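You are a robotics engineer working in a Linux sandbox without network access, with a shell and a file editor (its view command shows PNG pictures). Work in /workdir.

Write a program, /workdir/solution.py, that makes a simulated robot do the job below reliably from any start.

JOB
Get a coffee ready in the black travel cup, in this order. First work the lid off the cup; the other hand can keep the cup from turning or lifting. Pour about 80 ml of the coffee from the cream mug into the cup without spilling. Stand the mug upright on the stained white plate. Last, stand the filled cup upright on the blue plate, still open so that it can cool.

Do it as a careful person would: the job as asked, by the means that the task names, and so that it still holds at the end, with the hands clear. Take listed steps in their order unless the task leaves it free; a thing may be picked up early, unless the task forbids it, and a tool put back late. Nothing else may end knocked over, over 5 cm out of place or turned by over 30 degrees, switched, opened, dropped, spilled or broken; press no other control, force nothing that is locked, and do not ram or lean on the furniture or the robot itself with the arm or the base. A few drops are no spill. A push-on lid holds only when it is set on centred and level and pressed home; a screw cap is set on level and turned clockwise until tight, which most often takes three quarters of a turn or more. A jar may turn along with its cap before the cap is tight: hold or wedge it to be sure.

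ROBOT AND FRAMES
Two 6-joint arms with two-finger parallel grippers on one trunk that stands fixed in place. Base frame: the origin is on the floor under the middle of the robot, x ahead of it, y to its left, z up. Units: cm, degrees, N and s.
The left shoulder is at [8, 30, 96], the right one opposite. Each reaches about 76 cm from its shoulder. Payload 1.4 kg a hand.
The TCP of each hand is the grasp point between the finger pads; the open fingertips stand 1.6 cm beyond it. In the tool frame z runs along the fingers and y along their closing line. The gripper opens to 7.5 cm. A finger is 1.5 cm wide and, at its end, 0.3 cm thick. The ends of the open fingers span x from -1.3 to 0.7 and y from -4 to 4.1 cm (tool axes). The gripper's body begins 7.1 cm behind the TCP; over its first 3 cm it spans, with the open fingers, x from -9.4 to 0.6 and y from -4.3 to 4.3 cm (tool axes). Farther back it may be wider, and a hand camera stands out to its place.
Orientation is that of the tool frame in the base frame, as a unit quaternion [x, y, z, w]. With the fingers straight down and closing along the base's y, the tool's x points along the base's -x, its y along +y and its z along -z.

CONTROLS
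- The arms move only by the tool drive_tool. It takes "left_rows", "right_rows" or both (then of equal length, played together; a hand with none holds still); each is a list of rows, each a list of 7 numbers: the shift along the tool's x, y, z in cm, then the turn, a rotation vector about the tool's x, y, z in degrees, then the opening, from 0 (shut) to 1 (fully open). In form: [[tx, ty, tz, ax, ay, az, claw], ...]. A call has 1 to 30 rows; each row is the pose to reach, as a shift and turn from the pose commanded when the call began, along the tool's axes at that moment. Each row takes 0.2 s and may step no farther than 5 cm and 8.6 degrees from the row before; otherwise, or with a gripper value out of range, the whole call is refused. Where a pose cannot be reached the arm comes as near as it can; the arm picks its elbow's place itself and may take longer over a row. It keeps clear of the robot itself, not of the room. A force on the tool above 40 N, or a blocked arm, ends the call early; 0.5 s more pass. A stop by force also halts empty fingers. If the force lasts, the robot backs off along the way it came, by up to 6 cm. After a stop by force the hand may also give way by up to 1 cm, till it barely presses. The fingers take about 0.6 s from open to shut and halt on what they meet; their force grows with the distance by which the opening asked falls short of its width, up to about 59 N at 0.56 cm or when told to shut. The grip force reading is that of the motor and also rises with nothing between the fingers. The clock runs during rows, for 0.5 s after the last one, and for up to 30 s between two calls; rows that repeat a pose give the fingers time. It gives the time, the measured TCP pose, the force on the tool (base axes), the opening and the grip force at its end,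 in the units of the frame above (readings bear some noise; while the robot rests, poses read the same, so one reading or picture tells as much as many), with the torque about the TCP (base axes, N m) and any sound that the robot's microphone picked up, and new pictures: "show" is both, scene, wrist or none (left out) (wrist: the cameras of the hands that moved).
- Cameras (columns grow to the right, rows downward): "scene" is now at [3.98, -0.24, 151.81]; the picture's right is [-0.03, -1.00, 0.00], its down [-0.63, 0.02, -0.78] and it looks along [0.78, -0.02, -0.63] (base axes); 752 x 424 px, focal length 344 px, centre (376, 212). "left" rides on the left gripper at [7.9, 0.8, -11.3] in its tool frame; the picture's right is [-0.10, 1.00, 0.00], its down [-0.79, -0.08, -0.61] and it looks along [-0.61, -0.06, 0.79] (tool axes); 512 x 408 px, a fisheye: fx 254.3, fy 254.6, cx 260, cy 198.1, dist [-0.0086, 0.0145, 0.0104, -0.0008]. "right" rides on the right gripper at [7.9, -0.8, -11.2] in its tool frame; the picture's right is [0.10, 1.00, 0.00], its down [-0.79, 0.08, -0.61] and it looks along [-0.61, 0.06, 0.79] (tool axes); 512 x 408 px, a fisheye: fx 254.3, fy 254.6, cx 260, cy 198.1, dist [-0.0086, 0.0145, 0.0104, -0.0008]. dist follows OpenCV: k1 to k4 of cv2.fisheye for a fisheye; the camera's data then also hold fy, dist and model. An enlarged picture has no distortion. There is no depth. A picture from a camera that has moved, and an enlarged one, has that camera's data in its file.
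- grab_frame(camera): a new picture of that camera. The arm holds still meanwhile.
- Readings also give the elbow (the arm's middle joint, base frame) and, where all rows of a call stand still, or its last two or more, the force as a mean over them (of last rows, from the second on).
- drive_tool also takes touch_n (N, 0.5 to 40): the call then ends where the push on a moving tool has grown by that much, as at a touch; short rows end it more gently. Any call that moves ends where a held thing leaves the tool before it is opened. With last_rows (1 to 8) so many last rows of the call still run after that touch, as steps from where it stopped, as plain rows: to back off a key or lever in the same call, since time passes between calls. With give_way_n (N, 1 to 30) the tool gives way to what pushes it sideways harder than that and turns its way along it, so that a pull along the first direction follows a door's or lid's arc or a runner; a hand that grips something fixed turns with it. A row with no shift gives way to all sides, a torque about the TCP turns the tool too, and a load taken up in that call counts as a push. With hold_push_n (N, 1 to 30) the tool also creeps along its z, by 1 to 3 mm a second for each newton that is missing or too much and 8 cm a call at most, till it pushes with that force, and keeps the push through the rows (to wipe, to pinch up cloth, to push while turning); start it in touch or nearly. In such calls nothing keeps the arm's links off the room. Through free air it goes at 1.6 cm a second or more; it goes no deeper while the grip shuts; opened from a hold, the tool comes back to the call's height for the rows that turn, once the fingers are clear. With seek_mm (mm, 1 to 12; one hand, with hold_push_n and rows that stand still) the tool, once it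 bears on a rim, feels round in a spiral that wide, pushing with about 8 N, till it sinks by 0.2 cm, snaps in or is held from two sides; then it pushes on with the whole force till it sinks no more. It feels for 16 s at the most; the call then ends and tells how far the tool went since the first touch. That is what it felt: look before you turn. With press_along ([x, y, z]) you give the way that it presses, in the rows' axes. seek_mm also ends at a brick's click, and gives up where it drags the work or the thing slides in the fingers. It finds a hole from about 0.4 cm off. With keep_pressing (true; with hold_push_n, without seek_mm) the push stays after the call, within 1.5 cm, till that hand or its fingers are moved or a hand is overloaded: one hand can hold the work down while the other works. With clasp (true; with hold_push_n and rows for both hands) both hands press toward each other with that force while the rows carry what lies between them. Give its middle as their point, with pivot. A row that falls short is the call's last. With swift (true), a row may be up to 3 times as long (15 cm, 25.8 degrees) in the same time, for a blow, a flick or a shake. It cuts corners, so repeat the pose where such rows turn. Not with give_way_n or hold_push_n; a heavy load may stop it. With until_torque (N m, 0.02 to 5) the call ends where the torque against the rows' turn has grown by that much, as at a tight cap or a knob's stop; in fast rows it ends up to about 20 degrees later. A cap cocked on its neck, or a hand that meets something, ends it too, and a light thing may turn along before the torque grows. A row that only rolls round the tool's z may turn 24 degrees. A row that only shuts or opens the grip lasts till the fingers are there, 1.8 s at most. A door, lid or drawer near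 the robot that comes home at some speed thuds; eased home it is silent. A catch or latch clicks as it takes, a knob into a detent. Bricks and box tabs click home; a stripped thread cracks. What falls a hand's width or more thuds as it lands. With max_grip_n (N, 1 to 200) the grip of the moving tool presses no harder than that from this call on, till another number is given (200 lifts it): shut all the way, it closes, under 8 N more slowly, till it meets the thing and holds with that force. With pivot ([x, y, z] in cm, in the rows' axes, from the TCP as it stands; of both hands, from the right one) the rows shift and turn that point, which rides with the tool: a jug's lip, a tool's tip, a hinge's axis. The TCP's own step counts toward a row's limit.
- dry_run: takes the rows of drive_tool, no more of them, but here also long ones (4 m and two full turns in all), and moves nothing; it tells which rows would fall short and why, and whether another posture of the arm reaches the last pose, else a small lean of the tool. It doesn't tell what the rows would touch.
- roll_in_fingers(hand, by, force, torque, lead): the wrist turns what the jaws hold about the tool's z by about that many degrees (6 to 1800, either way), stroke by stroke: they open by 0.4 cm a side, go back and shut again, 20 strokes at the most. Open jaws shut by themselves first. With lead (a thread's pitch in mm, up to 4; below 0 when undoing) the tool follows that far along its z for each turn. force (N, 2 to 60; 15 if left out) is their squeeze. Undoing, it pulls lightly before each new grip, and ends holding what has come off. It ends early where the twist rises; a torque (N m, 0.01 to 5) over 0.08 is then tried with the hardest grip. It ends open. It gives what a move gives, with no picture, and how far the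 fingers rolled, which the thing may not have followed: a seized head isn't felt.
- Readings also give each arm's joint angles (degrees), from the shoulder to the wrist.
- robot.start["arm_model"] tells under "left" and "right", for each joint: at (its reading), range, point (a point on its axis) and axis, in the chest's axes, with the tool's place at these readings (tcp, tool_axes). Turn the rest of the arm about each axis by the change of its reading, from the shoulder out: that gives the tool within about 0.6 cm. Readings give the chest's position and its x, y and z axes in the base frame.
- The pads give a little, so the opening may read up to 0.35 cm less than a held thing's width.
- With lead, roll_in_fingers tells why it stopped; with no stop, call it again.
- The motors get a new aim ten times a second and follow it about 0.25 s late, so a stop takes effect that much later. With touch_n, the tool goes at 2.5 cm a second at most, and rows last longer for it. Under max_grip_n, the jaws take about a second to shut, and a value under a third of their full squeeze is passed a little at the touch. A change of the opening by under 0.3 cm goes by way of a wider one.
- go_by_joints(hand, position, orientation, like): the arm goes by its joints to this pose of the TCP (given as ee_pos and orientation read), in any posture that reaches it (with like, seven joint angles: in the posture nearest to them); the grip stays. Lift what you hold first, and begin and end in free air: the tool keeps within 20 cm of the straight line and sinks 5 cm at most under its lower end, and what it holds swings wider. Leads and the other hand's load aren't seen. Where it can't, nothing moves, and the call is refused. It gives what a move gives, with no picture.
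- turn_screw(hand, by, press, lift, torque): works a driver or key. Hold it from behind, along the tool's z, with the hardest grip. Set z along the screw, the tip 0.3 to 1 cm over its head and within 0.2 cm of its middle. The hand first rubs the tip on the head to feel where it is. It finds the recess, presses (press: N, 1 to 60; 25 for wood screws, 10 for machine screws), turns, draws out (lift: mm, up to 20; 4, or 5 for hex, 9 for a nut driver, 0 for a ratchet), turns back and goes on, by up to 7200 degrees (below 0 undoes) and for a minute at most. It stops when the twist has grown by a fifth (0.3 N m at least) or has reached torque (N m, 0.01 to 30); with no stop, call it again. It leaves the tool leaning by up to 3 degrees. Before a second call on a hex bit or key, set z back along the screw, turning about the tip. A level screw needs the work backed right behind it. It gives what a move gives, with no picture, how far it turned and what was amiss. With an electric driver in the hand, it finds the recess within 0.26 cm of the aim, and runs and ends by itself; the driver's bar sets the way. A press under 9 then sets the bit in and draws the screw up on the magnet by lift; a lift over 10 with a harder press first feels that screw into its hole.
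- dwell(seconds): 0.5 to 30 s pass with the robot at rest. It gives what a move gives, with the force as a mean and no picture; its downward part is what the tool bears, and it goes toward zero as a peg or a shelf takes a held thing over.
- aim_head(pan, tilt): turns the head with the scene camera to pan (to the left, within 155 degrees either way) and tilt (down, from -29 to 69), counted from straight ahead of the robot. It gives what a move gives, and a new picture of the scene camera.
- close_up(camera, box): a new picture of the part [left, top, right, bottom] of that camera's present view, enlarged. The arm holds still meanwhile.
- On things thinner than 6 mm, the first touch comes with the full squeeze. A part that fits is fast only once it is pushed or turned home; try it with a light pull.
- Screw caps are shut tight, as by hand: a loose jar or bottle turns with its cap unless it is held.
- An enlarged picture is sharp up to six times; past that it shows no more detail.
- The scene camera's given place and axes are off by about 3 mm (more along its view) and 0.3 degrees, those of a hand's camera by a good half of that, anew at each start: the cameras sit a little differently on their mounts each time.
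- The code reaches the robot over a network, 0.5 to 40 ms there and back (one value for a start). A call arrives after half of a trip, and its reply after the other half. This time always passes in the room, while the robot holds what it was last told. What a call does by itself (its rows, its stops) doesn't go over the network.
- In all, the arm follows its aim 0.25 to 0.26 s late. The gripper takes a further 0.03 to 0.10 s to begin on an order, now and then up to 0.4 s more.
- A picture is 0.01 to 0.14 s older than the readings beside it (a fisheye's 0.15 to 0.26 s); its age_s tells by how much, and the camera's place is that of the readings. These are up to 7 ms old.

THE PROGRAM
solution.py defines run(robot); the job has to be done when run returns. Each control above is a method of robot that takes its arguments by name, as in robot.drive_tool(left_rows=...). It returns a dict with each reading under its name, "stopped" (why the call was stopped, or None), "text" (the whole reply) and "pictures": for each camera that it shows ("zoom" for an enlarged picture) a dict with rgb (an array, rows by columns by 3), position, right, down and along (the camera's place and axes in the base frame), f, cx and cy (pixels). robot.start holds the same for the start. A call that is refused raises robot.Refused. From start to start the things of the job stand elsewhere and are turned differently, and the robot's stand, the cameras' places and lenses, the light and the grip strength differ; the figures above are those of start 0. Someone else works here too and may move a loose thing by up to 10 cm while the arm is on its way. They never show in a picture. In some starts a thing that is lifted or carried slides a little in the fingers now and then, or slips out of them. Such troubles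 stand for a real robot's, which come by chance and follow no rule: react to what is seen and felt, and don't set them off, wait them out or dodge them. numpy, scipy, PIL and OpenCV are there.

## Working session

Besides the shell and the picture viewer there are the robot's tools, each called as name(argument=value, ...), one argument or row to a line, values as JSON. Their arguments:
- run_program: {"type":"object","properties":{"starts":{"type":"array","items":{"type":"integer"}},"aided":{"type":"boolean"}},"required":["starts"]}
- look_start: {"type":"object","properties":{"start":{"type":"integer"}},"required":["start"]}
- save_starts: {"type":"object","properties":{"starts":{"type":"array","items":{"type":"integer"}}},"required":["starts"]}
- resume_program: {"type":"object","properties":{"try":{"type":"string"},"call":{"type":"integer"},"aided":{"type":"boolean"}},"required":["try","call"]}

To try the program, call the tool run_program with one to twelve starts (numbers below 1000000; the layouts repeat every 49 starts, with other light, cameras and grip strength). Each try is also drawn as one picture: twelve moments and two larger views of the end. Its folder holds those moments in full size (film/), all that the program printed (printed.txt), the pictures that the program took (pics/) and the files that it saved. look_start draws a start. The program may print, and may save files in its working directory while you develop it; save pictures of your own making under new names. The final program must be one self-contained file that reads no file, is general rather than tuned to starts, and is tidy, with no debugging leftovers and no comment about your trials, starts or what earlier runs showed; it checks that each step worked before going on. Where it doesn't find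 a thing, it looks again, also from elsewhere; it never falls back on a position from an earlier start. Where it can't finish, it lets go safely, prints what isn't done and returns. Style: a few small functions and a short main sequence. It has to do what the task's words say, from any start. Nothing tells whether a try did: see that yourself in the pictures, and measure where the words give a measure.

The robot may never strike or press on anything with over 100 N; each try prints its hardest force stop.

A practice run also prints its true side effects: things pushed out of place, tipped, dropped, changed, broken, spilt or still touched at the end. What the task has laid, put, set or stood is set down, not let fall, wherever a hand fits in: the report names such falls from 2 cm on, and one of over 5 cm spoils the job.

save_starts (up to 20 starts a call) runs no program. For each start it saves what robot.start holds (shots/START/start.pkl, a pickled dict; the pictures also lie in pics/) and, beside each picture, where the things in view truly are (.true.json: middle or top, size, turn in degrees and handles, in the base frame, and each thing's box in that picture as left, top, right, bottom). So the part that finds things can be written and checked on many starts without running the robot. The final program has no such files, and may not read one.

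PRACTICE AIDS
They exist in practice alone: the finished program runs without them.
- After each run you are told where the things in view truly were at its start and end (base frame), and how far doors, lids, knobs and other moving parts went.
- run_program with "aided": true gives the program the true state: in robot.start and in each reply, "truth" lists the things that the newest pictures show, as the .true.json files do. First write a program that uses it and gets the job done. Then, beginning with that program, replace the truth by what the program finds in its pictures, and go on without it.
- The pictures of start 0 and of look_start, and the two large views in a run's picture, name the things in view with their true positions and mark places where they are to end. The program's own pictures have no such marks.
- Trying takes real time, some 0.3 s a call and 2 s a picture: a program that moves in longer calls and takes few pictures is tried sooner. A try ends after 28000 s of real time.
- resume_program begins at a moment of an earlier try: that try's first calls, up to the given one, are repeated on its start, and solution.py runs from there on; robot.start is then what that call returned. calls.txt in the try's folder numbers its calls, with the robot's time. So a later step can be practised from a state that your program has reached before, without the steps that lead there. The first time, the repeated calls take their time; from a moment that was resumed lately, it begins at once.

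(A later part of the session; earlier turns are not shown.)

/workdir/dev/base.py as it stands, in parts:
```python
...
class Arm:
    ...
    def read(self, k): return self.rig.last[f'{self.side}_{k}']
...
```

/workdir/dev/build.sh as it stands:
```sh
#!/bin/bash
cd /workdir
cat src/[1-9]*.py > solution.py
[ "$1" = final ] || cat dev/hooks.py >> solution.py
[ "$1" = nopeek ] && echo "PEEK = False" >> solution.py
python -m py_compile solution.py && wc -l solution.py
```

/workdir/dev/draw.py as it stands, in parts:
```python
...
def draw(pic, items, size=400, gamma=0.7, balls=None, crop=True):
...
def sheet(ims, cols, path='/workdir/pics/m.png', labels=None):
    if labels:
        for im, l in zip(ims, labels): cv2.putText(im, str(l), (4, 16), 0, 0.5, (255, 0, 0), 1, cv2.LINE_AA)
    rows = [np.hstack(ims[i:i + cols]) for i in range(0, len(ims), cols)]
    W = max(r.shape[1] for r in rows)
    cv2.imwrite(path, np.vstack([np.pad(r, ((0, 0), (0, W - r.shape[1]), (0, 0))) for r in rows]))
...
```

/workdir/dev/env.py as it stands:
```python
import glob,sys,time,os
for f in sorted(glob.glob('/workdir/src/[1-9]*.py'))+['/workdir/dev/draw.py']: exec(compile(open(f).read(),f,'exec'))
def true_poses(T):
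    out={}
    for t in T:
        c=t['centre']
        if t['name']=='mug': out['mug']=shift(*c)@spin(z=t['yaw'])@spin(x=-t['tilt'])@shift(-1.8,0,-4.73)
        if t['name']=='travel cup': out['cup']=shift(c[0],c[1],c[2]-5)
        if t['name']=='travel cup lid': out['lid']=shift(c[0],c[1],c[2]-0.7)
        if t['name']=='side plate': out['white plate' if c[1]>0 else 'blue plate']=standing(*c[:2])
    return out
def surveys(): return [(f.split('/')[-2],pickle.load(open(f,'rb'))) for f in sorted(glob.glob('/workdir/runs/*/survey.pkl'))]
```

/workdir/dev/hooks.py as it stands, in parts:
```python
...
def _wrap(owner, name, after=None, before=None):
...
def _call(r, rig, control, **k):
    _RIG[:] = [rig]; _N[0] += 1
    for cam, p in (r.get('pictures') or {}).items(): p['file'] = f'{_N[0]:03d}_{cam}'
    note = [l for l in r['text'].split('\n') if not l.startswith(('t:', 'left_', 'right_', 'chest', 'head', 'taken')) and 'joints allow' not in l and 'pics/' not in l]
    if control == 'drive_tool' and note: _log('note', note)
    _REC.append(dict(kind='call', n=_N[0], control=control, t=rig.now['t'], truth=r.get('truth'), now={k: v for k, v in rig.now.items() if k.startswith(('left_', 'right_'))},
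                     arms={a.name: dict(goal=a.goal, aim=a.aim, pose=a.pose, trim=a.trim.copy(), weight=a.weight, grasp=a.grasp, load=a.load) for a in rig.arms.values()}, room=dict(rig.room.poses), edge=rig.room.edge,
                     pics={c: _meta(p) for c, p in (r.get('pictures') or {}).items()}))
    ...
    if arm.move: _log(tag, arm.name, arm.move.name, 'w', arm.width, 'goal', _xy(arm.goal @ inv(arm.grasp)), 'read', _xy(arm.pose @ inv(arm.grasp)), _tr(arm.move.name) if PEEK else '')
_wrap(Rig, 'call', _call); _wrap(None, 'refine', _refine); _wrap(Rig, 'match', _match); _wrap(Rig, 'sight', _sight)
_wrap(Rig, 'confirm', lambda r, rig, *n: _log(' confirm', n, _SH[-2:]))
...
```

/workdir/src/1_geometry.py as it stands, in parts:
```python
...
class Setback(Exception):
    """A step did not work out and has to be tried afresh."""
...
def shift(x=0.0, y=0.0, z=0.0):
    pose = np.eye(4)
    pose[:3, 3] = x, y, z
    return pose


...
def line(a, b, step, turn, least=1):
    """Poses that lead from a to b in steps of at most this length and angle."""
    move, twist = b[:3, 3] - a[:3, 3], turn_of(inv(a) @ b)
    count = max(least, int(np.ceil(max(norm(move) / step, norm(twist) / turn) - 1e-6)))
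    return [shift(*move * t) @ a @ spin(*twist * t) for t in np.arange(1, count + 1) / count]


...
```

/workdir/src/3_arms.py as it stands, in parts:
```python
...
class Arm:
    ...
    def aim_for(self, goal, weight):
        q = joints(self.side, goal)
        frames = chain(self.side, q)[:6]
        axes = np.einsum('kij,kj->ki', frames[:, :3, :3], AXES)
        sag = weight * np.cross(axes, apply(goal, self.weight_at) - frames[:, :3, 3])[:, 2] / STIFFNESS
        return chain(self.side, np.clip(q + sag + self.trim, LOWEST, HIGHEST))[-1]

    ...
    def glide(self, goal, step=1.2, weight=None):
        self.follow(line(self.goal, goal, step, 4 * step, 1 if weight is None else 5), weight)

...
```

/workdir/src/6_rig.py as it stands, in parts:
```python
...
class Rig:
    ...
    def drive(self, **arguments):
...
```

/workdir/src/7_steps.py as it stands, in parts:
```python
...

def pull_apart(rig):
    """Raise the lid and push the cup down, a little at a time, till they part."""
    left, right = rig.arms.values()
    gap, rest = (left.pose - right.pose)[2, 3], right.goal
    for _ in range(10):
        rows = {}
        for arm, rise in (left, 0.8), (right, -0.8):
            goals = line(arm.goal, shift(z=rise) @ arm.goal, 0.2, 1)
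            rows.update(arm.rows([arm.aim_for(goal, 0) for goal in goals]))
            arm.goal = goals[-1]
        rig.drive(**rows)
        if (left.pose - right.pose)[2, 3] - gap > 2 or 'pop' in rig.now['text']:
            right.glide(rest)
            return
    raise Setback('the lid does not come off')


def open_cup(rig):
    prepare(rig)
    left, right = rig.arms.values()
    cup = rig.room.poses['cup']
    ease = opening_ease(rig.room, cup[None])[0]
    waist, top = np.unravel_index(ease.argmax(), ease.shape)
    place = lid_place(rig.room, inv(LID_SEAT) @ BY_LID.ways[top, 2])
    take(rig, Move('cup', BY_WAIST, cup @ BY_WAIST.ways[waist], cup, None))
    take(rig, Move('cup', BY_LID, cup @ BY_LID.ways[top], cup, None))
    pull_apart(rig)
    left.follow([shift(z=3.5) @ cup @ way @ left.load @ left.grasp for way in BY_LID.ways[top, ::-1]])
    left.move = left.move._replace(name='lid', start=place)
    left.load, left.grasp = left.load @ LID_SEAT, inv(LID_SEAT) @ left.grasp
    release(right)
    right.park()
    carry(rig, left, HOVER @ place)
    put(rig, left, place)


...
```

View /workdir/runs/016_start16/film.png

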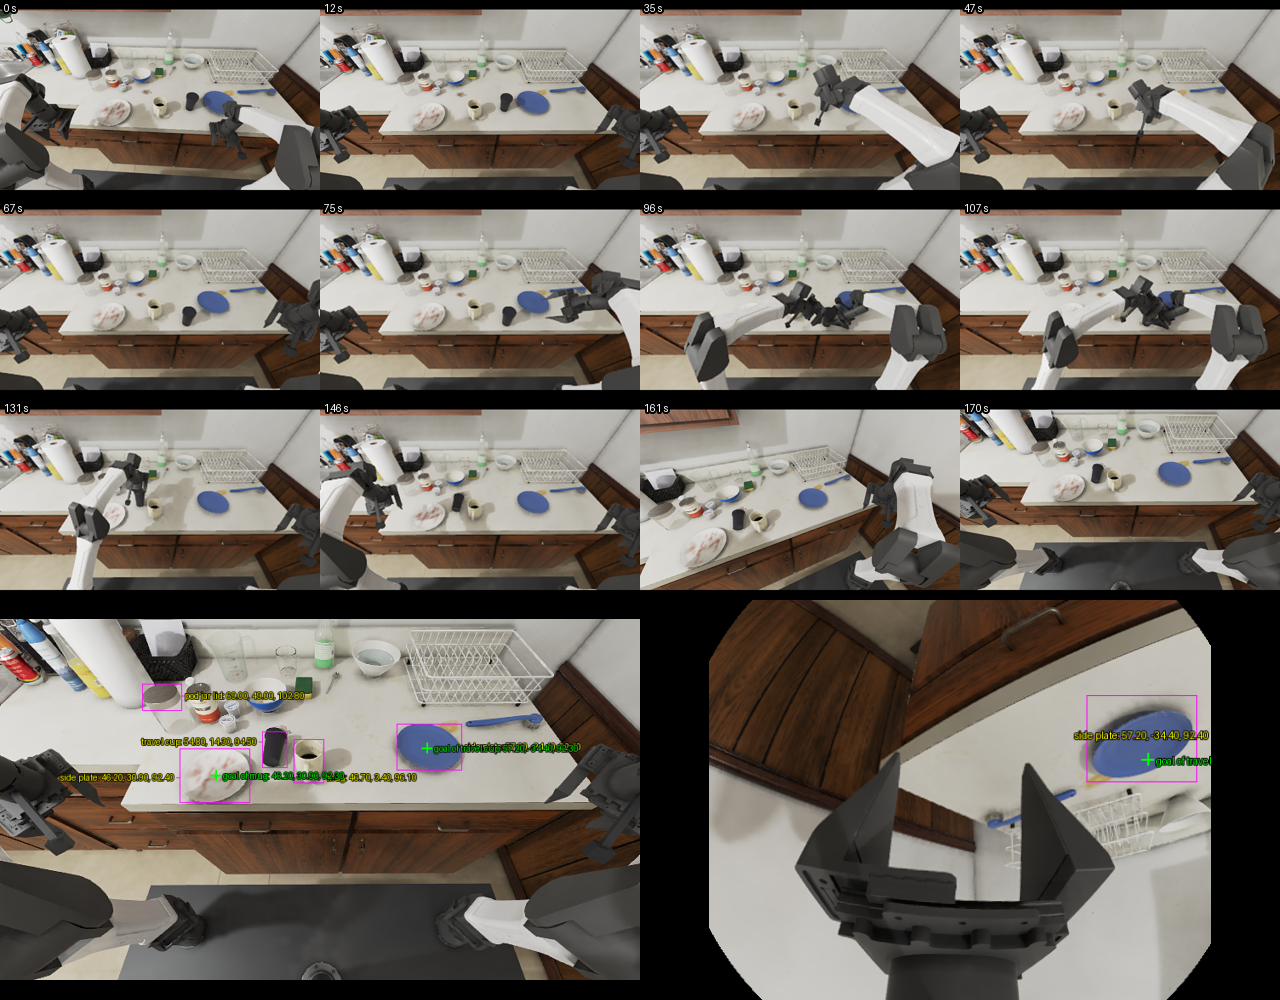

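```bash
cd /workdir && python - <<'E'
p='src/7_steps.py'; s=open(p).read()
old=s[s.index("def pull_apart"):s.index("def open_cup")]
new='''def pull_apart(rig):
    """Raise the lid and push the cup down, a little at a time, till they have parted."""
    left, right = rig.arms.values()
    gap, rest, popped = (left.pose - right.pose)[2, 3], right.goal, False
    for _ in range(12):
        rows = {}
        for arm, rise in (left, 2 if popped else 0.8), (right, 0 if popped else -0.8):
            goals = line(arm.goal, shift(z=rise) @ arm.goal, 1, 1, 4)
            rows.update(arm.rows([arm.aim_for(goal, 0) for goal in goals]))
            arm.goal = goals[-1]
        popped |= 'pop' in rig.drive(**rows)['text']
        if (left.pose - right.pose)[2, 3] - gap > 2.5:
            right.glide(rest)
            return
    raise Setback('the lid does not come off')


'''
s=s.replace(old,new).replace("shift(z=3.5) @ cup @ way","HOVER @ cup @ way")
open(p,'w').write(s)
p='dev/hooks.py'; s=open(p).read()
s=s.replace("control=control, t=rig.now['t'],","control=control, t=rig.now['t'], real=time.time() - _T0[0], clock=time.time(),")
s=s.replace("_wrap(Rig, 'call', _call);","_T0 = [0]; _wrap(Rig, 'call', _call, lambda *a, **k: _T0.__setitem__(0, time.time()));")
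open(p,'w').write(s)
E
cat > dev/rec.py <<'E'
exec(open('/workdir/dev/env.py').read())
def load(run):
    d=glob.glob(f'/workdir/runs/{run}')[0]; R=pickle.load(open(d+'/rec.pkl','rb'))
    for r in R: r['dir']=d
    return R
def getpic(r,meta=None):
    p=dict(meta or r['pic']); p['rgb']=cv2.imread(f"{r['dir']}/pics/{p['file']}.png")[:,:,::-1].copy(); return p
if __name__=='__main__' and sys.argv[0].endswith('rec.py'):
    ims=[];lab=[]
    for spec in sys.argv[1:]:
        run,ns=spec.split(':'); ns=[int(n) for n in ns.split(',')]
        for r in load(run):
            if r['kind']=='refine' and r['n'] in ns:
                ims.append(draw(getpic(r),[(globals()[r['shape']],r['result'][0])],450,0.7,r['balls'])); lab.append(f"{run} {r['n']} {r['shape']} {r['result'][1]:.2f}")
    sheet(ims,4,labels=lab)
E
dev/build.sh; python dev/rec.py 016_start16:14,17,46,49,56,59,54
```

```text
1118 solution.py
[ WARN:0@0.717] global loadsave.cpp:275 findDecoder imread_('/workdir/runs/016_start16/pics/014_right.png'): can't open/read file: check file path/integrity
Traceback (most recent call last):
  File "/workdir/dev/rec.py", line 14, in <module>
    ims.append(draw(getpic(r),[(globals()[r['shape']],r['result'][0])],450,0.7,r['balls'])); lab.append(f"{run} {r['n']} {r['shape']} {r['result'][1]:.2f}")
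                    ~~~~~~^^^
  File "/workdir/dev/rec.py", line 7, in getpic
    p=dict(meta or r['pic']); p['rgb']=cv2.imread(f"{r['dir']}/pics/{p['file']}.png")[:,:,::-1].copy(); return p
                                       ~~~~~~~~~~~~~~~~~~~~~~~~~~~~~~~~~~~~~~~~~~~~~~^^^^^^^^^^
TypeError: 'NoneType' object is not subscriptable
```

View /workdir/pics/m.png

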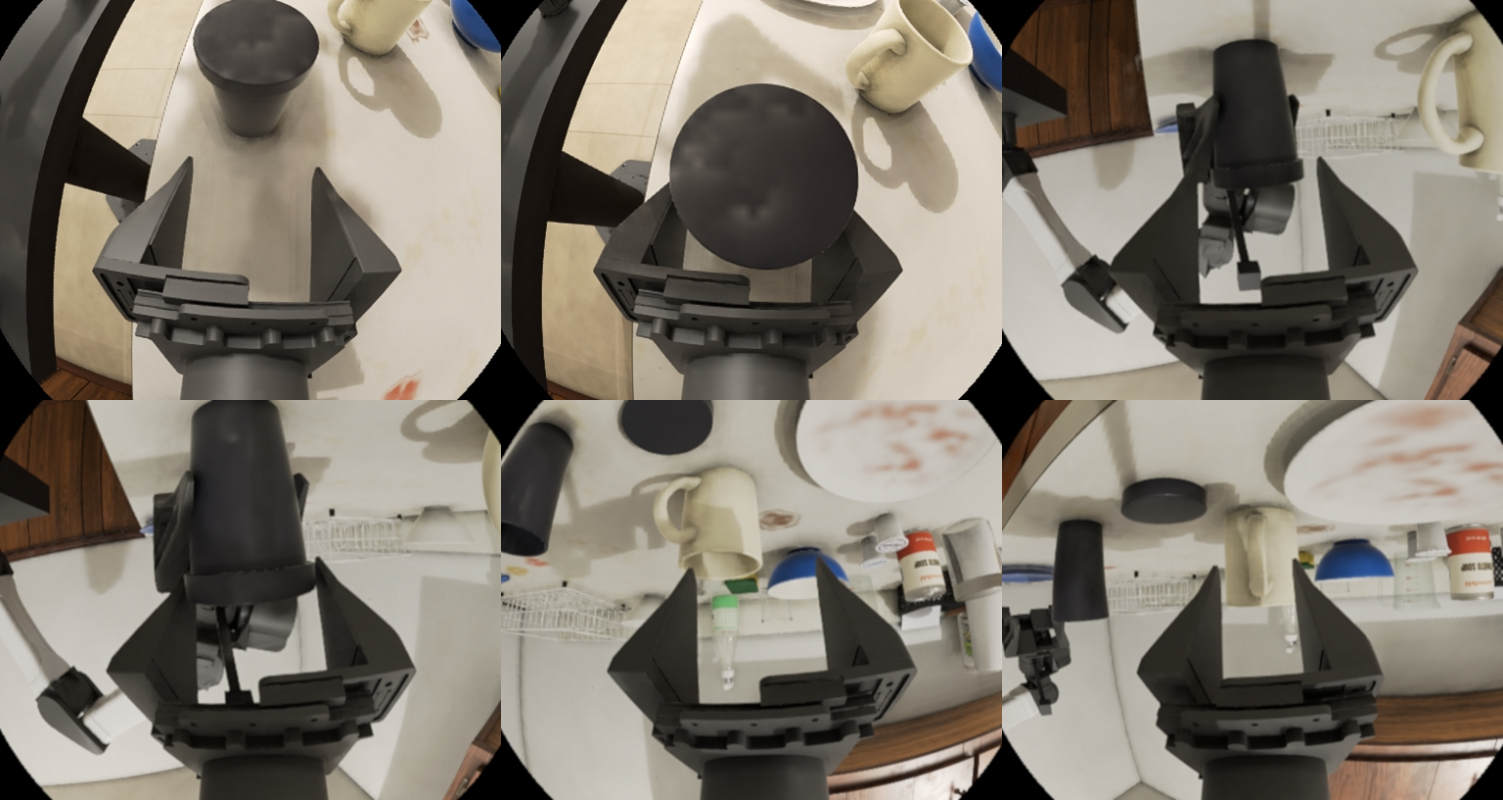

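run_program(
  starts=[16,8,14,5],
  aided=true,
)

```text
start 16: the program ran to its end; ended at 180 s after 114 calls; force stops 0; side effects: used mug tipped; used mug is still touched; picture: runs/017_start16/film.png
truly, at the start (base frame, cm): travel cup middle [52.7, -15.4, 96.4], turned 31.0 degrees; mug middle [46.7, 3.4, 96.1], turned 174.0 degrees; side plate middle [46.2, 30.9, 92.4], turned 162.0 degrees; side plate middle [57.2, -34.4, 92.4], turned 11.0 degrees; travel cup lid middle [52.7, -15.4, 101.0], turned 31.0 degrees; coffee drawer middle [57.6, -43.5, 75.9], slid to 0.0 (shut 0.0, open 38.0)
truly, at the end (base frame, cm): travel cup middle [42.3, -15.6, 96.4], turned 32.0 degrees; mug middle [51.6, -5.9, 99.0], turned 130.0 degrees; side plate middle [46.2, 30.9, 92.4], turned 162.0 degrees; side plate middle [57.2, -34.4, 92.4], turned 11.0 degrees; utensil drawer middle [57.6, 21.5, 75.9], slid to 0.0 (shut 0.0, open 38.0); cereal bowl middle [79.0, 19.0, 94.8], turned -90.0 degrees; coffee pod middle [66.5, 30.5, 93.6], turned -90.0 degrees; sponge middle [88.0, 6.0, 93.0]
truly, parts that move: coffee drawer slides from 0 (shut) to 380 (open) mm: 0 at the start, 0 to 0 on the way, 0 at the end; utensil drawer slides from 0 (shut) to 380 (open) mm: 0 at the start, 0 to 0 on the way, 0 at the end
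                ~~~~~^^^^^^^^^^^^^
  File "solution.py", line 1066, in g
    r = f(*a, **k)
  File "solution.py", line 335, in gauge
    rays, eye = coffee_edge(pic, expected), pic['position']
                ~~~~~~~~~~~^^^^^^^^^^^^^^^
  File "solution.py", line 324, in coffee_edge
    raise Setback('the coffee in the mug is not in sight')
<run_path>.Setback: the coffee in the mug is not in sight

start 8: the program ran to its end; ended at 377 s after 248 calls; force stops 0; side effects: none; picture: runs/017_start8/film.png
truly, at the start (base frame, cm): travel cup middle [61.1, 3.0, 96.4], turned 14.0 degrees; mug middle [44.1, 9.8, 96.1], turned 165.0 degrees; side plate middle [49.7, 32.5, 92.4], turned 101.0 degrees; side plate middle [51.0, -31.3, 92.4], turned -111.0 degrees; utensil drawer middle [57.6, 31.5, 75.9], slid to 0.0 (shut 0.0, open 38.0); coffee drawer middle [57.6, -33.5, 75.9], slid to 0.0 (shut 0.0, open 38.0); coffee pod middle [66.5, 40.5, 93.6], turned -90.0 degrees; travel cup lid middle [61.1, 3.0, 101.0], turned 14.0 degrees; coffee pod middle [74.0, 40.5, 93.6], turned -50.0 degrees
truly, at the end (base frame, cm): travel cup middle [51.7, -31.3, 97.0], turned 11.0 degrees; mug middle [47.5, 33.1, 96.8], turned -159.0 degrees; side plate middle [49.7, 32.5, 92.4], turned 101.0 degrees; side plate middle [51.0, -31.3, 92.4], turned -111.0 degrees
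truly, parts that move: utensil drawer slides from 0 (shut) to 380 (open) mm: 0 at the start, 0 to 0 on the way, 0 at the end; coffee drawer slides from 0 (shut) to 380 (open) mm: 0 at the start, 0 to 0 on the way, 0 at the end
poured [np.float64(128.54125016355084), np.float64(53.97709115612789)]

start 14: the program ran to its end; ended at 74 s after 37 calls; force stops 0; side effects: travel cup is still touched; picture: runs/017_start14/film.png
truly, at the start (base frame, cm): travel cup middle [60.1, -8.9, 96.4], turned 143.0 degrees; mug middle [73.3, 7.8, 96.1], turned 159.0 degrees; side plate middle [62.0, 30.9, 92.4], turned -65.0 degrees; side plate middle [65.2, -37.1, 92.4], turned 68.0 degrees; travel cup lid middle [60.1, -8.9, 101.0], turned 143.0 degrees; utensil drawer middle [72.6, 26.5, 75.9], slid to 0.0 (shut 0.0, open 38.0); coffee drawer middle [72.6, -38.5, 75.9], slid to 0.0 (shut 0.0, open 38.0); coffee pod middle [81.5, 35.5, 93.6], turned -90.0 degrees
truly, at the end (base frame, cm): travel cup middle [60.3, -9.5, 96.4], turned 143.0 degrees; mug middle [73.3, 7.8, 96.1], turned 159.0 degrees; side plate middle [62.0, 30.9, 92.4], turned -65.0 degrees; side plate middle [65.2, -37.1, 92.4], turned 68.0 degrees; travel cup lid middle [60.3, -9.5, 101.0], turned 143.0 degrees; coffee drawer middle [72.6, -38.5, 75.9], slid to 0.0 (shut 0.0, open 38.0); utensil drawer middle [72.6, 26.5, 75.9], slid to 0.0 (shut 0.0, open 38.0)
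truly, parts that move: utensil drawer slides from 0 (shut) to 380 (open) mm: 0 at the start, 0 to 0 on the way, 0 at the end; coffee drawer slides from 0 (shut) to 380 (open) mm: 0 at the start, 0 to 0 on the way, 0 at the end
llow([self.goal])
    ~~~~~~~~~~~^^^^^^^^^^^^^
  File "solution.py", line 475, in follow
    self.rig.drive(**self.rows(aims[k:k + 24]))
    ~~~~~~~~~~~~~~^^^^^^^^^^^^^^^^^^^^^^^^^^^^^
  File "solution.py", line 765, in drive
    raise Setback(reply['stopped'])
<run_path>.Setback: stopped in row 1 (left hand): the arm was blocked (hand on the other arm); the commanded pose is now the measured one

start 5: the simulator could not run this start; take another
```

```bash
cd /workdir; ls runs/016_start16/pics | grep png | tr '\n' ' '; ls runs/017_start5; grep -v 'plate' runs/017_start8/log.txt | cut -c1-200; python - <<'E'
import pickle,numpy as np,time
for n in ('16','8','14'):
    R=[r for r in pickle.load(open(f'/workdir/runs/017_start{n}/rec.pkl','rb')) if r['kind']=='call']
    print(n,time.ctime(R[0]['clock']),time.ctime(R[-1]['clock']),{c:(sum(r['control']==c for r in R),round(sum(r['real'] for r in R if r['control']==c))) for c in set(r['control'] for r in R)})
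E
```

```text
000_left.png 000_right.png 000_scene.png 006_scene.png 007_zoom.png 008_zoom.png 009_zoom.png 011_zoom.png 016_zoom.png 018_right.png 021_right.png 028_right.png 031_right.png 034_right.png 045_scene.png 046_zoom.png 047_zoom.png 048_zoom.png 049_zoom.png 053_zoom.png 054_zoom.png 056_right.png 060_right.png 066_zoom.png 069_left.png 072_left.png 085_left.png 086_right.png 088_right.png 100_left.png 103_left.png 112_scene.png 113_zoom.png 114_zoom.png 115_zoom.png 116_zoom.png 117_zoom.png 118_scene.png 119_zoom.png 120_zoom.png 121_scene.png 122_zoom.png 123_zoom.png 124_scene.png 125_zoom.png 126_zoom.png log.txt
pics
printed.txt
solution.py
[2] SURVEY t 3.5
[8]  match cup (60.2,3.1,0.0;0) [0.86, 0.56] err [-0.9  0.1  0. ] 0 tilt 0
[9]  match mug (45.3,9.3,0.0;165) [0.87] err [-0.5 -0.   0. ] -0 tilt 0
[9] TAKE cup BY_TOP h40/d35 (60.2,3.1,0.0;0) > (41.3,-6.0,0.0;0) q [30. 46. 51. 27.  9. -6.]
[13]  confirm ('cup', 'mug') [0.77, 0.86]
[15]  sight right cup 0.86 d [ 1.26  0.27 -0.37] turn [-1.2  1.   0. ] cam [0.1] true [61.1  3.  91.4] yaw 0 tilt 0 foot 0.0
[18]  sight right cup 0.83 d [-0.09 -0.13  0.08] turn [ 0.1 -0.1 -0. ] cam [0.09] true [61.1  3.  91.4] yaw 0 tilt 0 foot 0.0
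[20] taken w 6.9 off [-0.03 -0.04 -0.  ] trim [ 0.16  0.87 -0.94  0.73 -0.19 -0.23]
[22] lifted right cup w 6.9 goal (60.2,3.1,4.0;0) read (59.2,2.6,0.1;0) true [60.4  2.7 91.6] yaw 0 tilt 4 foot -0.1
[24] carried right cup w 6.9 goal (41.3,-6.0,4.0;0) read (41.5,-5.9,3.8;0) true [42.4 -5.9 95.3] yaw 0 tilt 1 foot 3.8
[27] release right cup w 6.89 goal (41.3,-6.0,-1.0;0) read (41.7,-5.8,-0.1;0) true [42.4 -5.8 91.4] yaw 0 tilt 1 foot 0.0
[31] SURVEY t 58.2
[38]  match cup (41.8,-5.7,0.0;-0) [0.83, 0.37] err [-0.6  0.2  0. ] -0 tilt 0
[39]  match mug (45.3,9.3,0.0;166) [0.87] err [-0.5 -0.   0. ] 1 tilt 0
[39] TAKE cup BY_WAIST h100/d46 (41.8,-5.7,0.0;-0) > None q [14. 29. 90. 58. 44. 96.]
[43]  confirm ('cup', 'mug') [0.86, 0.87]
[45]  sight right cup 0.79 d [0.54 0.22 0.12] turn [1.1 0.1 0. ] cam [0.05] true [42.4 -5.9 91.4] yaw 0 tilt 0 foot 0.0
[48]  sight right cup 0.7 d [-0.07  0.09  0.01] turn [0.2 0.5 0. ] cam [0.08] true [42.4 -5.9 91.4] yaw 0 tilt 0 foot 0.0
[50] taken w 5.81 off [-0.13 -0.02  0.14] trim [ 0.18  0.35  0.24 -0.16  0.51  0.22]
[50] TAKE cup BY_LID h-55/d30 (41.8,-5.7,0.0;-0) > None q [-42.  11. 104.   6. -12.   7.]
[53]  confirm ('cup', 'mug') [0.7, 0.68]
[55]  sight left cup 0.67 d [ 0.57 -1.26  0.86] turn [ 1.  -1.1 -0. ] cam [] true [42.3 -5.8 91.4] yaw 0 tilt 0 foot 0.0
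[57]  sight left cup 0.72 d [ 0.09 -0.07  0.22] turn [-0.5 -0.2 -0. ] cam [] true [42.3 -5.8 91.4] yaw 0 tilt 0 foot 0.0
[60] taken w 7.11 off [-0.08  0.13 -0.19] trim [-0.22  0.83 -0.73  0.    0.22 -0.21]
[65] note ['heard: pop']
[68] parted left cup w 7.11 goal (41.8,-5.7,6.0;-0) read (42.0,-5.7,5.0;0) true [42.  -5.3 91.5] yaw 0 tilt 2 foot -0.1
[69] parted right cup w 5.79 goal (41.8,-5.7,0.0;-0) read (41.5,-5.1,-0.1;0) true [42.  -5.3 91.5] yaw 0 tilt 2 foot -0.1
[71] release right cup w 5.79 goal (41.8,-5.7,0.0;-0) read (41.4,-5.1,-0.1;0) true [42.  -5.3 91.5] yaw 0 tilt 2 foot -0.1
[80] carried left lid w 7.11 goal (57.3,18.0,5.4;7) read (57.5,18.0,5.5;7) true [58.2 16.8 96.6] yaw 0 tilt 21 foot 3.5
[83] release left lid w 7.11 goal (57.3,18.0,0.4;7) read (58.2,17.7,1.4;7) true [58.8 16.5 92.6] yaw 0 tilt 20 foot -0.4
[87] SURVEY t 147.7
[93]  match cup (41.1,-5.3,0.0;-0) [0.5, 0.75] err [-0.8  0.2  0. ] -0 tilt 0
[94]  match mug (45.3,9.3,0.0;12) [0.86] err [-0.6 -0.   0. ] -153 tilt 0
[95]  match lid NO (57.3,18.0,0.0;7) [0.09] 
[96]  match lid (58.1,16.1,0.0;0) [0.84] 
[96] TAKE mug BY_RIM h-88/d40 (45.3,9.3,0.0;12) > (45.7,11.0,0.0;125) q [-18.  16.  89.  53. -46.  61.]
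[100]  confirm ('cup', 'mug') [0.89, 0.83]
[102]  sight left mug 0.83 d [ 0.89 -0.9   0.6 ] turn [-1.9 -2.4  0. ] cam [-0.06] true [45.8  9.3 91.4] yaw 165.0 tilt 0 foot 0.0
[105]  sight left mug 0.79 d [-0.08 -0.01  0.2 ] turn [ 1.1 -0.2  0.1] cam [-0.05] true [45.8  9.3 91.4] yaw 165.0 tilt 0 foot 0.0
[108] taken w 0.72 off [-0.1  -0.   -0.07] trim [-0.3  -0.58  0.46 -0.43  0.34 -0.28]
[110] lifted left mug w 0.72 goal (45.3,9.3,4.0;12) read (45.5,9.4,4.1;12) true [46.1  8.6 95.3] yaw 152.0 tilt 2 foot 3.6
[113] carried left mug w 0.72 goal (45.7,11.0,4.0;125) read (45.6,10.9,4.5;125) true [46.7 13.  96. ] yaw -95.0 tilt 4 foot 4.1
[116] release left mug w 0.71 goal (45.7,11.0,-1.0;125) read (45.7,10.7,-0.1;125) true [46.8 12.9 91.5] yaw -95.0 tilt 4 foot -0.4
[120] SURVEY t 195.0
[127]  match cup (41.1,-5.3,0.0;0) [0.48, 0.72] err [-0.8  0.2  0. ] 0 tilt 0
[128]  match mug NO (45.7,11.0,0.0;125) [0.2] 
[129]  match mug (46.1,13.1,0.0;-99) [0.87] err [-0.7 -0.1  0. ] 0 tilt 0
[130]  match lid (58.0,16.1,0.0;0) [0.85] 
[130] TAKE mug BY_RIM h11/d50 (46.1,13.1,0.0;-99) > (45.7,14.0,0.0;-175) q [-24.  10.  95.  41.  22. -29.]
[134]  confirm ('cup', 'mug') [0.8, 0.86]
[136]  sight left mug 0.86 d [ 1.28 -0.52  0.44] turn [-0.2 -0.4 -0. ] cam [0.06] true [46.8 13.2 91.4] yaw -99.0 tilt 0 foot 0.0
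[139]  sight left mug 0.99 d [-0.07  0.41  0.1 ] turn [-0.  -1.1  0. ] cam [0.02] true [46.8 13.2 91.4] yaw -99.0 tilt 0 foot 0.0
[141] taken w 0.77 off [ 0.16 -0.25  0.24] trim [ 0.18  0.73 -0.06 -0.04 -0.39  0.22]
[143] lifted left mug w 0.75 goal (46.1,13.1,4.0;-99) read (46.3,12.9,3.7;-99) true [47.6 13.2 95.3] yaw -89.0 tilt 1 foot 3.7
[145] carried left mug w 0.75 goal (45.7,14.0,4.0;-175) read (45.9,14.0,3.9;-175) true [45.9 12.8 95.7] yaw -164.0 tilt 1 foot 4.1
[148] release left mug w 0.75 goal (45.7,14.0,-1.0;-175) read (46.0,14.0,-0.4;-175) true [46.  12.8 91.6] yaw -164.0 tilt 2 foot -0.1
[152] SURVEY t 241.9
[158]  match cup (41.1,-5.3,0.0;0) [0.52, 0.72] err [-0.8  0.2  0. ] 0 tilt 0
[159]  match mug (45.8,12.9,0.0;-165) [0.75] err [-0.3  0.1  0. ] -1 tilt 0
[160]  match lid (58.0,16.1,0.0;0) [0.93] 
[160] TAKE mug BY_HANDLE h15/d35 (45.8,12.9,0.0;-165) > None q [-44.   2. 117.  25.  45. -44.]
[165]  confirm ('cup', 'mug') [0.9, 0.87]
[167]  sight left mug 0.9 d [ 0.15 -0.88  0.35] turn [ 0.8 -1.8  0. ] cam [0.05] true [46.  12.8 91.4] yaw -164.0 tilt 0 foot 0.0
[173]  sight left mug 0.88 d [0.06 0.26 0.29] turn [-1.7  2.2 -0. ] cam [0.08] true [46.  12.8 91.4] yaw -164.0 tilt 0 foot 0.0
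[176] taken w 1.36 off [-0.05 -0.03 -0.02] trim [ 0.29  0.62 -0.81 -0.1  -0.63  0.21]
[178] lifted left mug w 1.36 goal (45.8,12.9,4.0;-165) read (46.2,12.5,3.6;-165) true [46.3 12.3 93.8] yaw -164.0 tilt 11 foot 1.3
[180] carried left mug w 1.36 goal (52.2,-0.2,5.0;115) read (52.7,-0.4,6.0;115) true [51.9 -0.1 95.8] yaw 116.0 tilt 11 foot 3.3
[181]  confirm ('cup',) [0.88, 0.91]
[184]  gauge ml 83.8 tilt 38 34.6 lip d [ 0.02 -0.33 -1.36] turn [ 4.1 -7.5 -0. ] true tilt 36
[184]  aimed [ 0.68 83.76] cup (41.6,-5.4,-0.3;0) 0.92 true [41.9 -5.5 91.4] yaw 0 tilt 0 foot 0.0
[187]  gauge ml 118.3 tilt 52 51.8 lip d [ 0.49 -0.17 -0.83] turn [ 0.3 -4.1 -0. ] true tilt 53
[187]  aimed [  1.22 118.25] cup (41.4,-5.3,-0.1;0) 0.84 true [41.9 -5.5 91.4] yaw 0 tilt 0 foot 0.0
[190]  gauge ml 128.5 tilt 52 54.0 lip d [0.12 0.26 0.02] turn [-2. -2.  0.] true tilt 53
[190]  aimed [  0.38 128.54] cup (41.3,-5.3,0.0;0) 0.9 true [41.9 -5.5 91.4] yaw 0 tilt 0 foot 0.0
[190] stroke [ 52.  128.5  80. ] peak 80.5
[194]  gauge ml 54.0 tilt 58 56.5 lip d [ 0.05 -0.1  -0.25] turn [1.5 1.5 0. ] true tilt 57
[194]  aimed [ 0.36 53.98] cup (41.2,-5.3,0.1;0) 0.79 true [41.9 -5.5 91.4] yaw 0 tilt 0 foot 0.0
[199] carried left mug w 1.36 goal (49.2,32.6,4.9;-160) read (49.7,32.4,5.4;-161) true [49.3 33.5 96.7] yaw -160.0 tilt 4 foot 4.8
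[203] release left mug w 1.36 goal (49.2,32.6,-0.1;-160) read (49.7,32.4,0.8;-160) true [49.5 33.6 92.4] yaw -159.0 tilt 4 foot 0.5
[207] SURVEY t 313.2
[215]  match cup (41.1,-5.3,0.0;0) [0.36, 0.71] err [-0.8  0.2  0. ] 0 tilt 0
[216]  match mug (48.5,33.6,0.9;-157) [0.84] err [-0.6 -0.1  0.2] 2 tilt 0
[217]  match lid (58.5,16.2,0.0;-0) [0.96] 
[217] TAKE cup BY_TOP h-20/d40 (41.1,-5.3,0.0;0) > (50.8,-31.1,0.9;0) q [ 48.  17.  89.  50. -45.  58.]
[221]  confirm ('cup', 'mug') [0.96, 0.84]
[223]  sight right cup 1.0 d [ 0.93 -0.1  -0.51] turn [-0.2  1.  -0. ] cam [0.04] true [41.9 -5.5 91.4] yaw 0 tilt 0 foot 0.0
[226]  sight right cup 1.0 d [ 0.18 -0.35  0.04] turn [ 0.6  2.6 -0. ] cam [0.03] true [41.9 -5.5 91.4] yaw 0 tilt 0 foot 0.0
[229] taken w 6.31 off [ 0.05 -0.    0.12] trim [-0.36  0.17 -0.01 -0.68  0.74 -0.69]
[231] lifted right cup w 6.31 goal (41.1,-5.3,4.0;0) read (41.1,-5.1,3.8;1) true [41.9 -5.3 95.3] yaw 0 tilt 1 foot 3.8
[233] carried right cup w 6.31 goal (50.8,-31.1,4.9;0) read (50.5,-31.1,4.7;0) true [ 51.3 -31.3  96.2] yaw 0 tilt 1 foot 4.7
[236] release right cup w 6.25 goal (50.8,-31.1,-0.1;0) read (51.2,-31.1,0.4;1) true [ 51.7 -31.3  92. ] yaw 0 tilt 0 foot 0.6
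[240] SURVEY t 366.6
[246]  match cup (50.9,-30.6,0.9;0) [0.33, 0.6] err [-0.8  0.7  0.3] 0 tilt 0
[247]  match mug (48.5,33.6,0.9;-157) [0.84] err [-0.6 -0.1  0.2] 2 tilt 0
[248]  match lid (58.5,16.2,0.0;-0) [0.96] 
[248] END real 466 sim 376.3
16 Tue Dec 22 14:45:52 2026 Tue Dec 22 14:49:22 2026 {'close_up': (21, 18), 'drive_tool': (72, 151), 'grab_frame': (18, 16), 'aim_head': (3, 4)}
8 Tue Dec 22 14:45:54 2026 Tue Dec 22 14:53:40 2026 {'close_up': (53, 41), 'drive_tool': (153, 349), 'grab_frame': (35, 33), 'aim_head': (7, 9)}
14 Tue Dec 22 14:45:54 2026 Tue Dec 22 14:47:16 2026 {'close_up': (7, 10), 'drive_tool': (25, 46), 'grab_frame': (4, 4), 'aim_head': (1, 1)}
```

```bash
cd /workdir; ls -la --time-style=full-iso runs/017_start5 runs/017_start5/pics | tail -22; cat runs/017_start5/printed.txt; grep -v 'match.*plate' runs/017_start5/log.txt | cut -c1-220 | tail -50; ps aux | head -30
```

```text
-rw-r--r-- 1 agent agent    273 1970-01-01 00:00:00.000000000 +0000 167_left.json
-rw-r--r-- 1 agent agent 240859 1970-01-01 00:00:00.000000000 +0000 167_left.png
-rw-r--r-- 1 agent agent    191 1970-01-01 00:00:00.000000000 +0000 168_zoom.json
-rw-r--r-- 1 agent agent 323340 1970-01-01 00:00:00.000000000 +0000 168_zoom.png
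-rw-r--r-- 1 agent agent    192 1970-01-01 00:00:00.000000000 +0000 171_zoom.json
-rw-r--r-- 1 agent agent 341444 1970-01-01 00:00:00.000000000 +0000 171_zoom.png
-rw-r--r-- 1 agent agent    192 1970-01-01 00:00:00.000000000 +0000 174_zoom.json
-rw-r--r-- 1 agent agent 350543 1970-01-01 00:00:00.000000000 +0000 174_zoom.png
-rw-r--r-- 1 agent agent    192 1970-01-01 00:00:00.000000000 +0000 177_zoom.json
-rw-r--r-- 1 agent agent 354859 1970-01-01 00:00:00.000000000 +0000 177_zoom.png
-rw-r--r-- 1 agent agent    191 1970-01-01 00:00:00.000000000 +0000 180_zoom.json
-rw-r--r-- 1 agent agent 355728 1970-01-01 00:00:00.000000000 +0000 180_zoom.png
-rw-r--r-- 1 agent agent    192 1970-01-01 00:00:00.000000000 +0000 184_zoom.json
-rw-r--r-- 1 agent agent 355584 1970-01-01 00:00:00.000000000 +0000 184_zoom.png
-rw-r--r-- 1 agent agent    192 1970-01-01 00:00:00.000000000 +0000 188_zoom.json
-rw-r--r-- 1 agent agent 360084 1970-01-01 00:00:00.000000000 +0000 188_zoom.png
-rw-r--r-- 1 agent agent    272 1970-01-01 00:00:00.000000000 +0000 194_left.json
-rw-r--r-- 1 agent agent 251750 1970-01-01 00:00:00.000000000 +0000 194_left.png
-rw-r--r-- 1 agent agent    188 1970-01-01 00:00:00.000000000 +0000 195_zoom.json
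-rw-r--r-- 1 agent agent 360234 1970-01-01 00:00:00.000000000 +0000 195_zoom.png
-rw-r--r-- 1 agent agent    274 1970-01-01 00:00:00.000000000 +0000 198_left.json
-rw-r--r-- 1 agent agent 254230 1970-01-01 00:00:00.000000000 +0000 198_left.png
[58] carried left mug w 0.88 goal (58.2,14.0,4.0;-175) read (58.5,13.9,4.2;-175) true [58.6 13.5 95.5] yaw 178.0 tilt 1 foot 4.0
[61] release left mug w 0.88 goal (58.2,14.0,-1.0;-175) read (58.3,13.9,-0.2;-175) true [58.4 13.6 91.5] yaw 178.0 tilt 1 foot -0.1
[65] SURVEY t 100.5
[71]  match cup (44.9,-1.5,0.0;0) [0.9, 0.33] err [-0.3 -0.2  0. ] 0 tilt 0
[72]  match mug (58.5,13.4,0.0;178) [0.61] err [-0.  -0.2  0. ] -0 tilt 0
[72] TAKE cup BY_WAIST h100/d42 (44.9,-1.5,0.0;0) > None q [ 18.  37.  79.  55.  47. 101.]
[76]  confirm ('cup', 'mug') [0.88, 0.67]
[78]  sight right cup 0.72 d [0.1  0.09 0.2 ] turn [ 2.3 -0.9  0. ] cam [0.06] true [45.2 -1.3 91.4] yaw 0 tilt 0 foot 0.0
[81]  sight right cup 0.68 d [-0.02 -0.07  0.54] turn [ 0.6 -0.8 -0. ] cam [0.06] true [45.2 -1.3 91.4] yaw 0 tilt 0 foot 0.0
[83] taken w 5.87 off [ 0.01 -0.1  -0.06] trim [ 0.12 -0.5   0.2  -0.06  0.8  -0.08]
[83] TAKE cup BY_LID h-90/d25 (44.9,-1.5,0.0;0) > None q [-25.  24.  85.  29. -55.  43.]
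[87]  confirm ('cup', 'mug') [0.74, 0.57]
[89]  sight left cup 0.6 d [ 0.3  -0.47  0.2 ] turn [ 1.  -2.5 -0. ] cam [-0.04] true [44.9 -1.3 91.4] yaw 0 tilt 0 foot 0.0
[92]  sight left cup 0.58 d [-0.06 -0.07  0.45] turn [-0.  -0.7 -0. ] cam [-0.04] true [44.9 -1.3 91.4] yaw 0 tilt 0 foot 0.0
[94] taken w 7.08 off [ 0.15 -0.01 -0.06] trim [-0.13  0.45 -0.22 -0.23  0.41 -0.21]
[96] note ['heard: pop']
[99] parted left cup w 7.08 goal (44.9,-1.5,3.6;0) read (45.1,-1.3,3.1;0) true [44.7 -1.1 91.5] yaw 0 tilt 1 foot 0.0
[100] parted right cup w 5.87 goal (44.9,-1.5,0.0;0) read (44.4,-1.2,0.1;0) true [44.7 -1.1 91.5] yaw 0 tilt 1 foot 0.0
[102] release right cup w 5.87 goal (44.9,-1.5,0.0;0) read (44.4,-1.2,0.1;0) true [44.7 -1.1 91.5] yaw 0 tilt 1 foot 0.0
[111] carried left lid w 7.08 goal (43.8,-18.0,5.0;60) read (44.0,-18.1,5.1;60) true [ 45.  -17.8  95.7] yaw 0 tilt 17 foot 2.8
[114] release left lid w 7.08 goal (43.8,-18.0,-0.0;60) read (44.1,-18.5,1.8;60) true [ 45.2 -18.1  92.4] yaw 0 tilt 16 foot -0.3
[118] SURVEY t 183.2
[125]  match cup (44.7,-1.3,0.0;0) [0.55, 0.83] err [ 0.1 -0.2  0. ] 0 tilt 0
[126]  match mug (58.5,13.4,0.0;177) [0.66] err [ 0.  -0.2  0. ] -1 tilt 0
[127]  match lid (45.2,-18.3,0.0;60) [0.96] err [-0.1 -0.1  0. ] 0 tilt 0
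[127] TAKE mug BY_HANDLE h-3/d35 (58.5,13.4,0.0;177) > None q [-24.  13. 107.   6.  18. -13.]
[131]  confirm ('cup', 'mug') [0.87, 0.65]
[133]  sight left mug 0.83 d [ 0.12 -0.    0.96] turn [-0.9 -1.8  0. ] cam [-0.02] true [58.5 13.6 91.4] yaw 178.0 tilt 0 foot 0.0
[136]  sight left mug 0.83 d [0.02 0.14 0.32] turn [-0.  -1.2  0. ] cam [0.03] true [58.5 13.6 91.4] yaw 178.0 tilt 0 foot 0.0
[138] taken w 1.38 off [ 0.08 -0.11 -0.  ] trim [ 0.08  0.59 -0.63 -0.38 -0.15  0.08]
[140] lifted left mug w 1.37 goal (58.5,13.4,4.0;177) read (59.5,13.2,4.1;178) true [59.  13.3 93.1] yaw 176.0 tilt 25 foot -0.4
[142] carried left mug w 1.37 goal (55.7,3.9,5.0;115) read (56.4,3.6,5.9;115) true [55.8  4.2 95.4] yaw 114.0 tilt 24 foot 1.9
[143]  confirm ('cup',) [0.83, 0.87]
[146]  gauge ml 68.3 tilt 38 38.6 lip d [ 0.37 -1.34 -0.4 ] turn [  2.  -15.3  -0. ] true tilt 41
[146]  aimed [ 1.62 68.27] cup (44.6,-1.3,0.3;0) 0.9 true [44.6 -1.1 91.4] yaw 0 tilt 0 foot 0.0
[149]  gauge ml 112.7 tilt 52 49.1 lip d [ 1.55 -0.05 -0.7 ] turn [ 3.2 -7.   0. ] true tilt 50
[149]  aimed [  1.6  112.66] cup (44.6,-1.3,-0.0;0) 0.55 true [44.6 -1.1 91.4] yaw 0 tilt 0 foot 0.0
[152]  gauge ml 119.4 tilt 52 53.2 lip d [ 0.9   0.22 -0.4 ] turn [-1.2 -1.   0. ] true tilt 53
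[152]  aimed [  1.2  119.37] cup (44.6,-1.3,0.3;0) 0.68 true [44.6 -1.1 91.4] yaw 0 tilt 0 foot 0.0
[155]  gauge ml 119.3 tilt 52 51.3 lip d [-0.08 -0.03 -0.07] turn [ 0.7  0.2 -0. ] true tilt 52
[155]  aimed [  0.58 119.28] cup (44.2,-1.3,0.7;0) 0.63 true [44.6 -1.1 91.4] yaw 0 tilt 0 foot 0.0
[158]  gauge ml 118.2 tilt 52 52.0 lip d [0.08 0.02 0.03] turn [-0.  0. -0.] true tilt 53
[158]  aimed [  0.2  118.24] cup (44.1,-1.3,0.9;0) 0.58 true [44.6 -1.1 91.4] yaw 0 tilt 0 foot 0.0
[158] stroke [ 52.  118.2  80. ] peak 83.0
[162]  gauge ml 40.4 tilt 58 59.6 lip d [-0.04 -0.14  0.03] turn [-1.6 -0.2  0. ] true tilt 59
[162]  aimed [ 0.16 40.39] cup (44.1,-1.3,0.8;0) 0.59 true [44.6 -1.1 91.4] yaw 0 tilt 0 foot 0.0
[167] carried left mug w 1.36 goal (49.1,30.5,4.9;180) read (50.0,30.4,6.5;180) true [49.3 30.6 96.3] yaw 179.0 tilt 11 foot 3.7
[168]  confirm ('white plate',) [0.59, 0.76]
[171] release left mug w 1.36 goal (49.1,30.5,-0.1;180) read (50.3,30.4,2.8;180) true [49.7 30.7 92.7] yaw 179.0 tilt 8 foot 0.4
[175] SURVEY t 254.6
USER       PID %CPU %MEM    VSZ   RSS TTY      STAT START   TIME COMMAND
root         1  0.2  0.3  65672 13192 ?        S<Ll 13:18   1:23 /process_api --firecracker-init --addr 0.0.0.0:2024 --max-ws-buffer-size 32768 --block-local-connections --log-vsock-port 5002 --control-vsock-port 5001 --listen-vsock-port 2024 --tcp-readiness-only --auth-required
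root         2  0.0  0.0      0     0 ?        S    13:18   0:00 [kthreadd]
root         3  0.0  0.0      0     0 ?        S    13:18   0:00 [pool_workqueue_release]
root         4  0.0  0.0      0     0 ?        I<   13:18   0:00 [kworker/R-rcu_gp]
root         5  0.0  0.0      0     0 ?        I<   13:18   0:00 [kworker/R-sync_wq]
root         6  0.0  0.0      0     0 ?        I<   13:18   0:00 [kworker/R-kvfree_rcu_reclaim]
root         7  0.0  0.0      0     0 ?        I<   13:18   0:00 [kworker/R-slub_flushwq]
root         8  0.0  0.0      0     0 ?        I<   13:18   0:00 [kworker/R-netns]
root        10  0.0  0.0      0     0 ?        I<   13:18   0:00 [kworker/0:0H-kblockd]
root        13  0.0  0.0      0     0 ?        I<   13:18   0:00 [kworker/R-mm_percpu_wq]
root        14  0.0  0.0      0     0 ?        S    13:18   0:00 [ksoftirqd/0]
root        15  0.0  0.0      0     0 ?        I    13:18   0:01 [rcu_preempt]
root        16  0.0  0.0      0     0 ?        S    13:18   0:00 [rcu_exp_par_gp_kthread_worker/0]
root        17  0.0  0.0      0     0 ?        S    13:18   0:00 [rcu_exp_gp_kthread_worker]
root        18  0.0  0.0      0     0 ?        S    13:18   0:00 [migration/0]
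root        19  0.0  0.0      0     0 ?        I<   13:18   0:00 [kworker/R-vmap_drain]
root        20  0.0  0.0      0     0 ?        I<   13:18   0:00 [kworker/R-vmap_drain_helpers]
root        21  0.0  0.0      0     0 ?        S    13:18   0:00 [cpuhp/0]
root        22  0.0  0.0      0     0 ?        S    13:18   0:00 [cpuhp/1]
root        23  0.0  0.0      0     0 ?        S    13:18   0:00 [migration/1]
root        24  0.0  0.0      0     0 ?        S    13:18   0:00 [ksoftirqd/1]
root        26  0.0  0.0      0     0 ?        I<   13:18   0:00 [kworker/1:0H-kblockd]
root        27  0.0  0.0      0     0 ?        S    13:18   0:00 [kdevtmpfs]
root        28  0.0  0.0      0     0 ?        I<   13:18   0:00 [kworker/R-inet_frag_wq]
root        29  0.0  0.0      0     0 ?        I    13:18   0:00 [rcu_tasks_kthread]
root        30  0.0  0.0      0     0 ?        I    13:18   0:00 [rcu_tasks_rude_kthread]
root        31  0.0  0.0      0     0 ?        I<   13:18   0:00 [kworker/R-cgroup_pidlist_destroy]
root        32  0.0  0.0      0     0 ?        S    13:18   0:00 [kauditd]
root        33  0.0  0.0      0     0 ?        S<   13:18   0:00 [pr/ttyS0]
```

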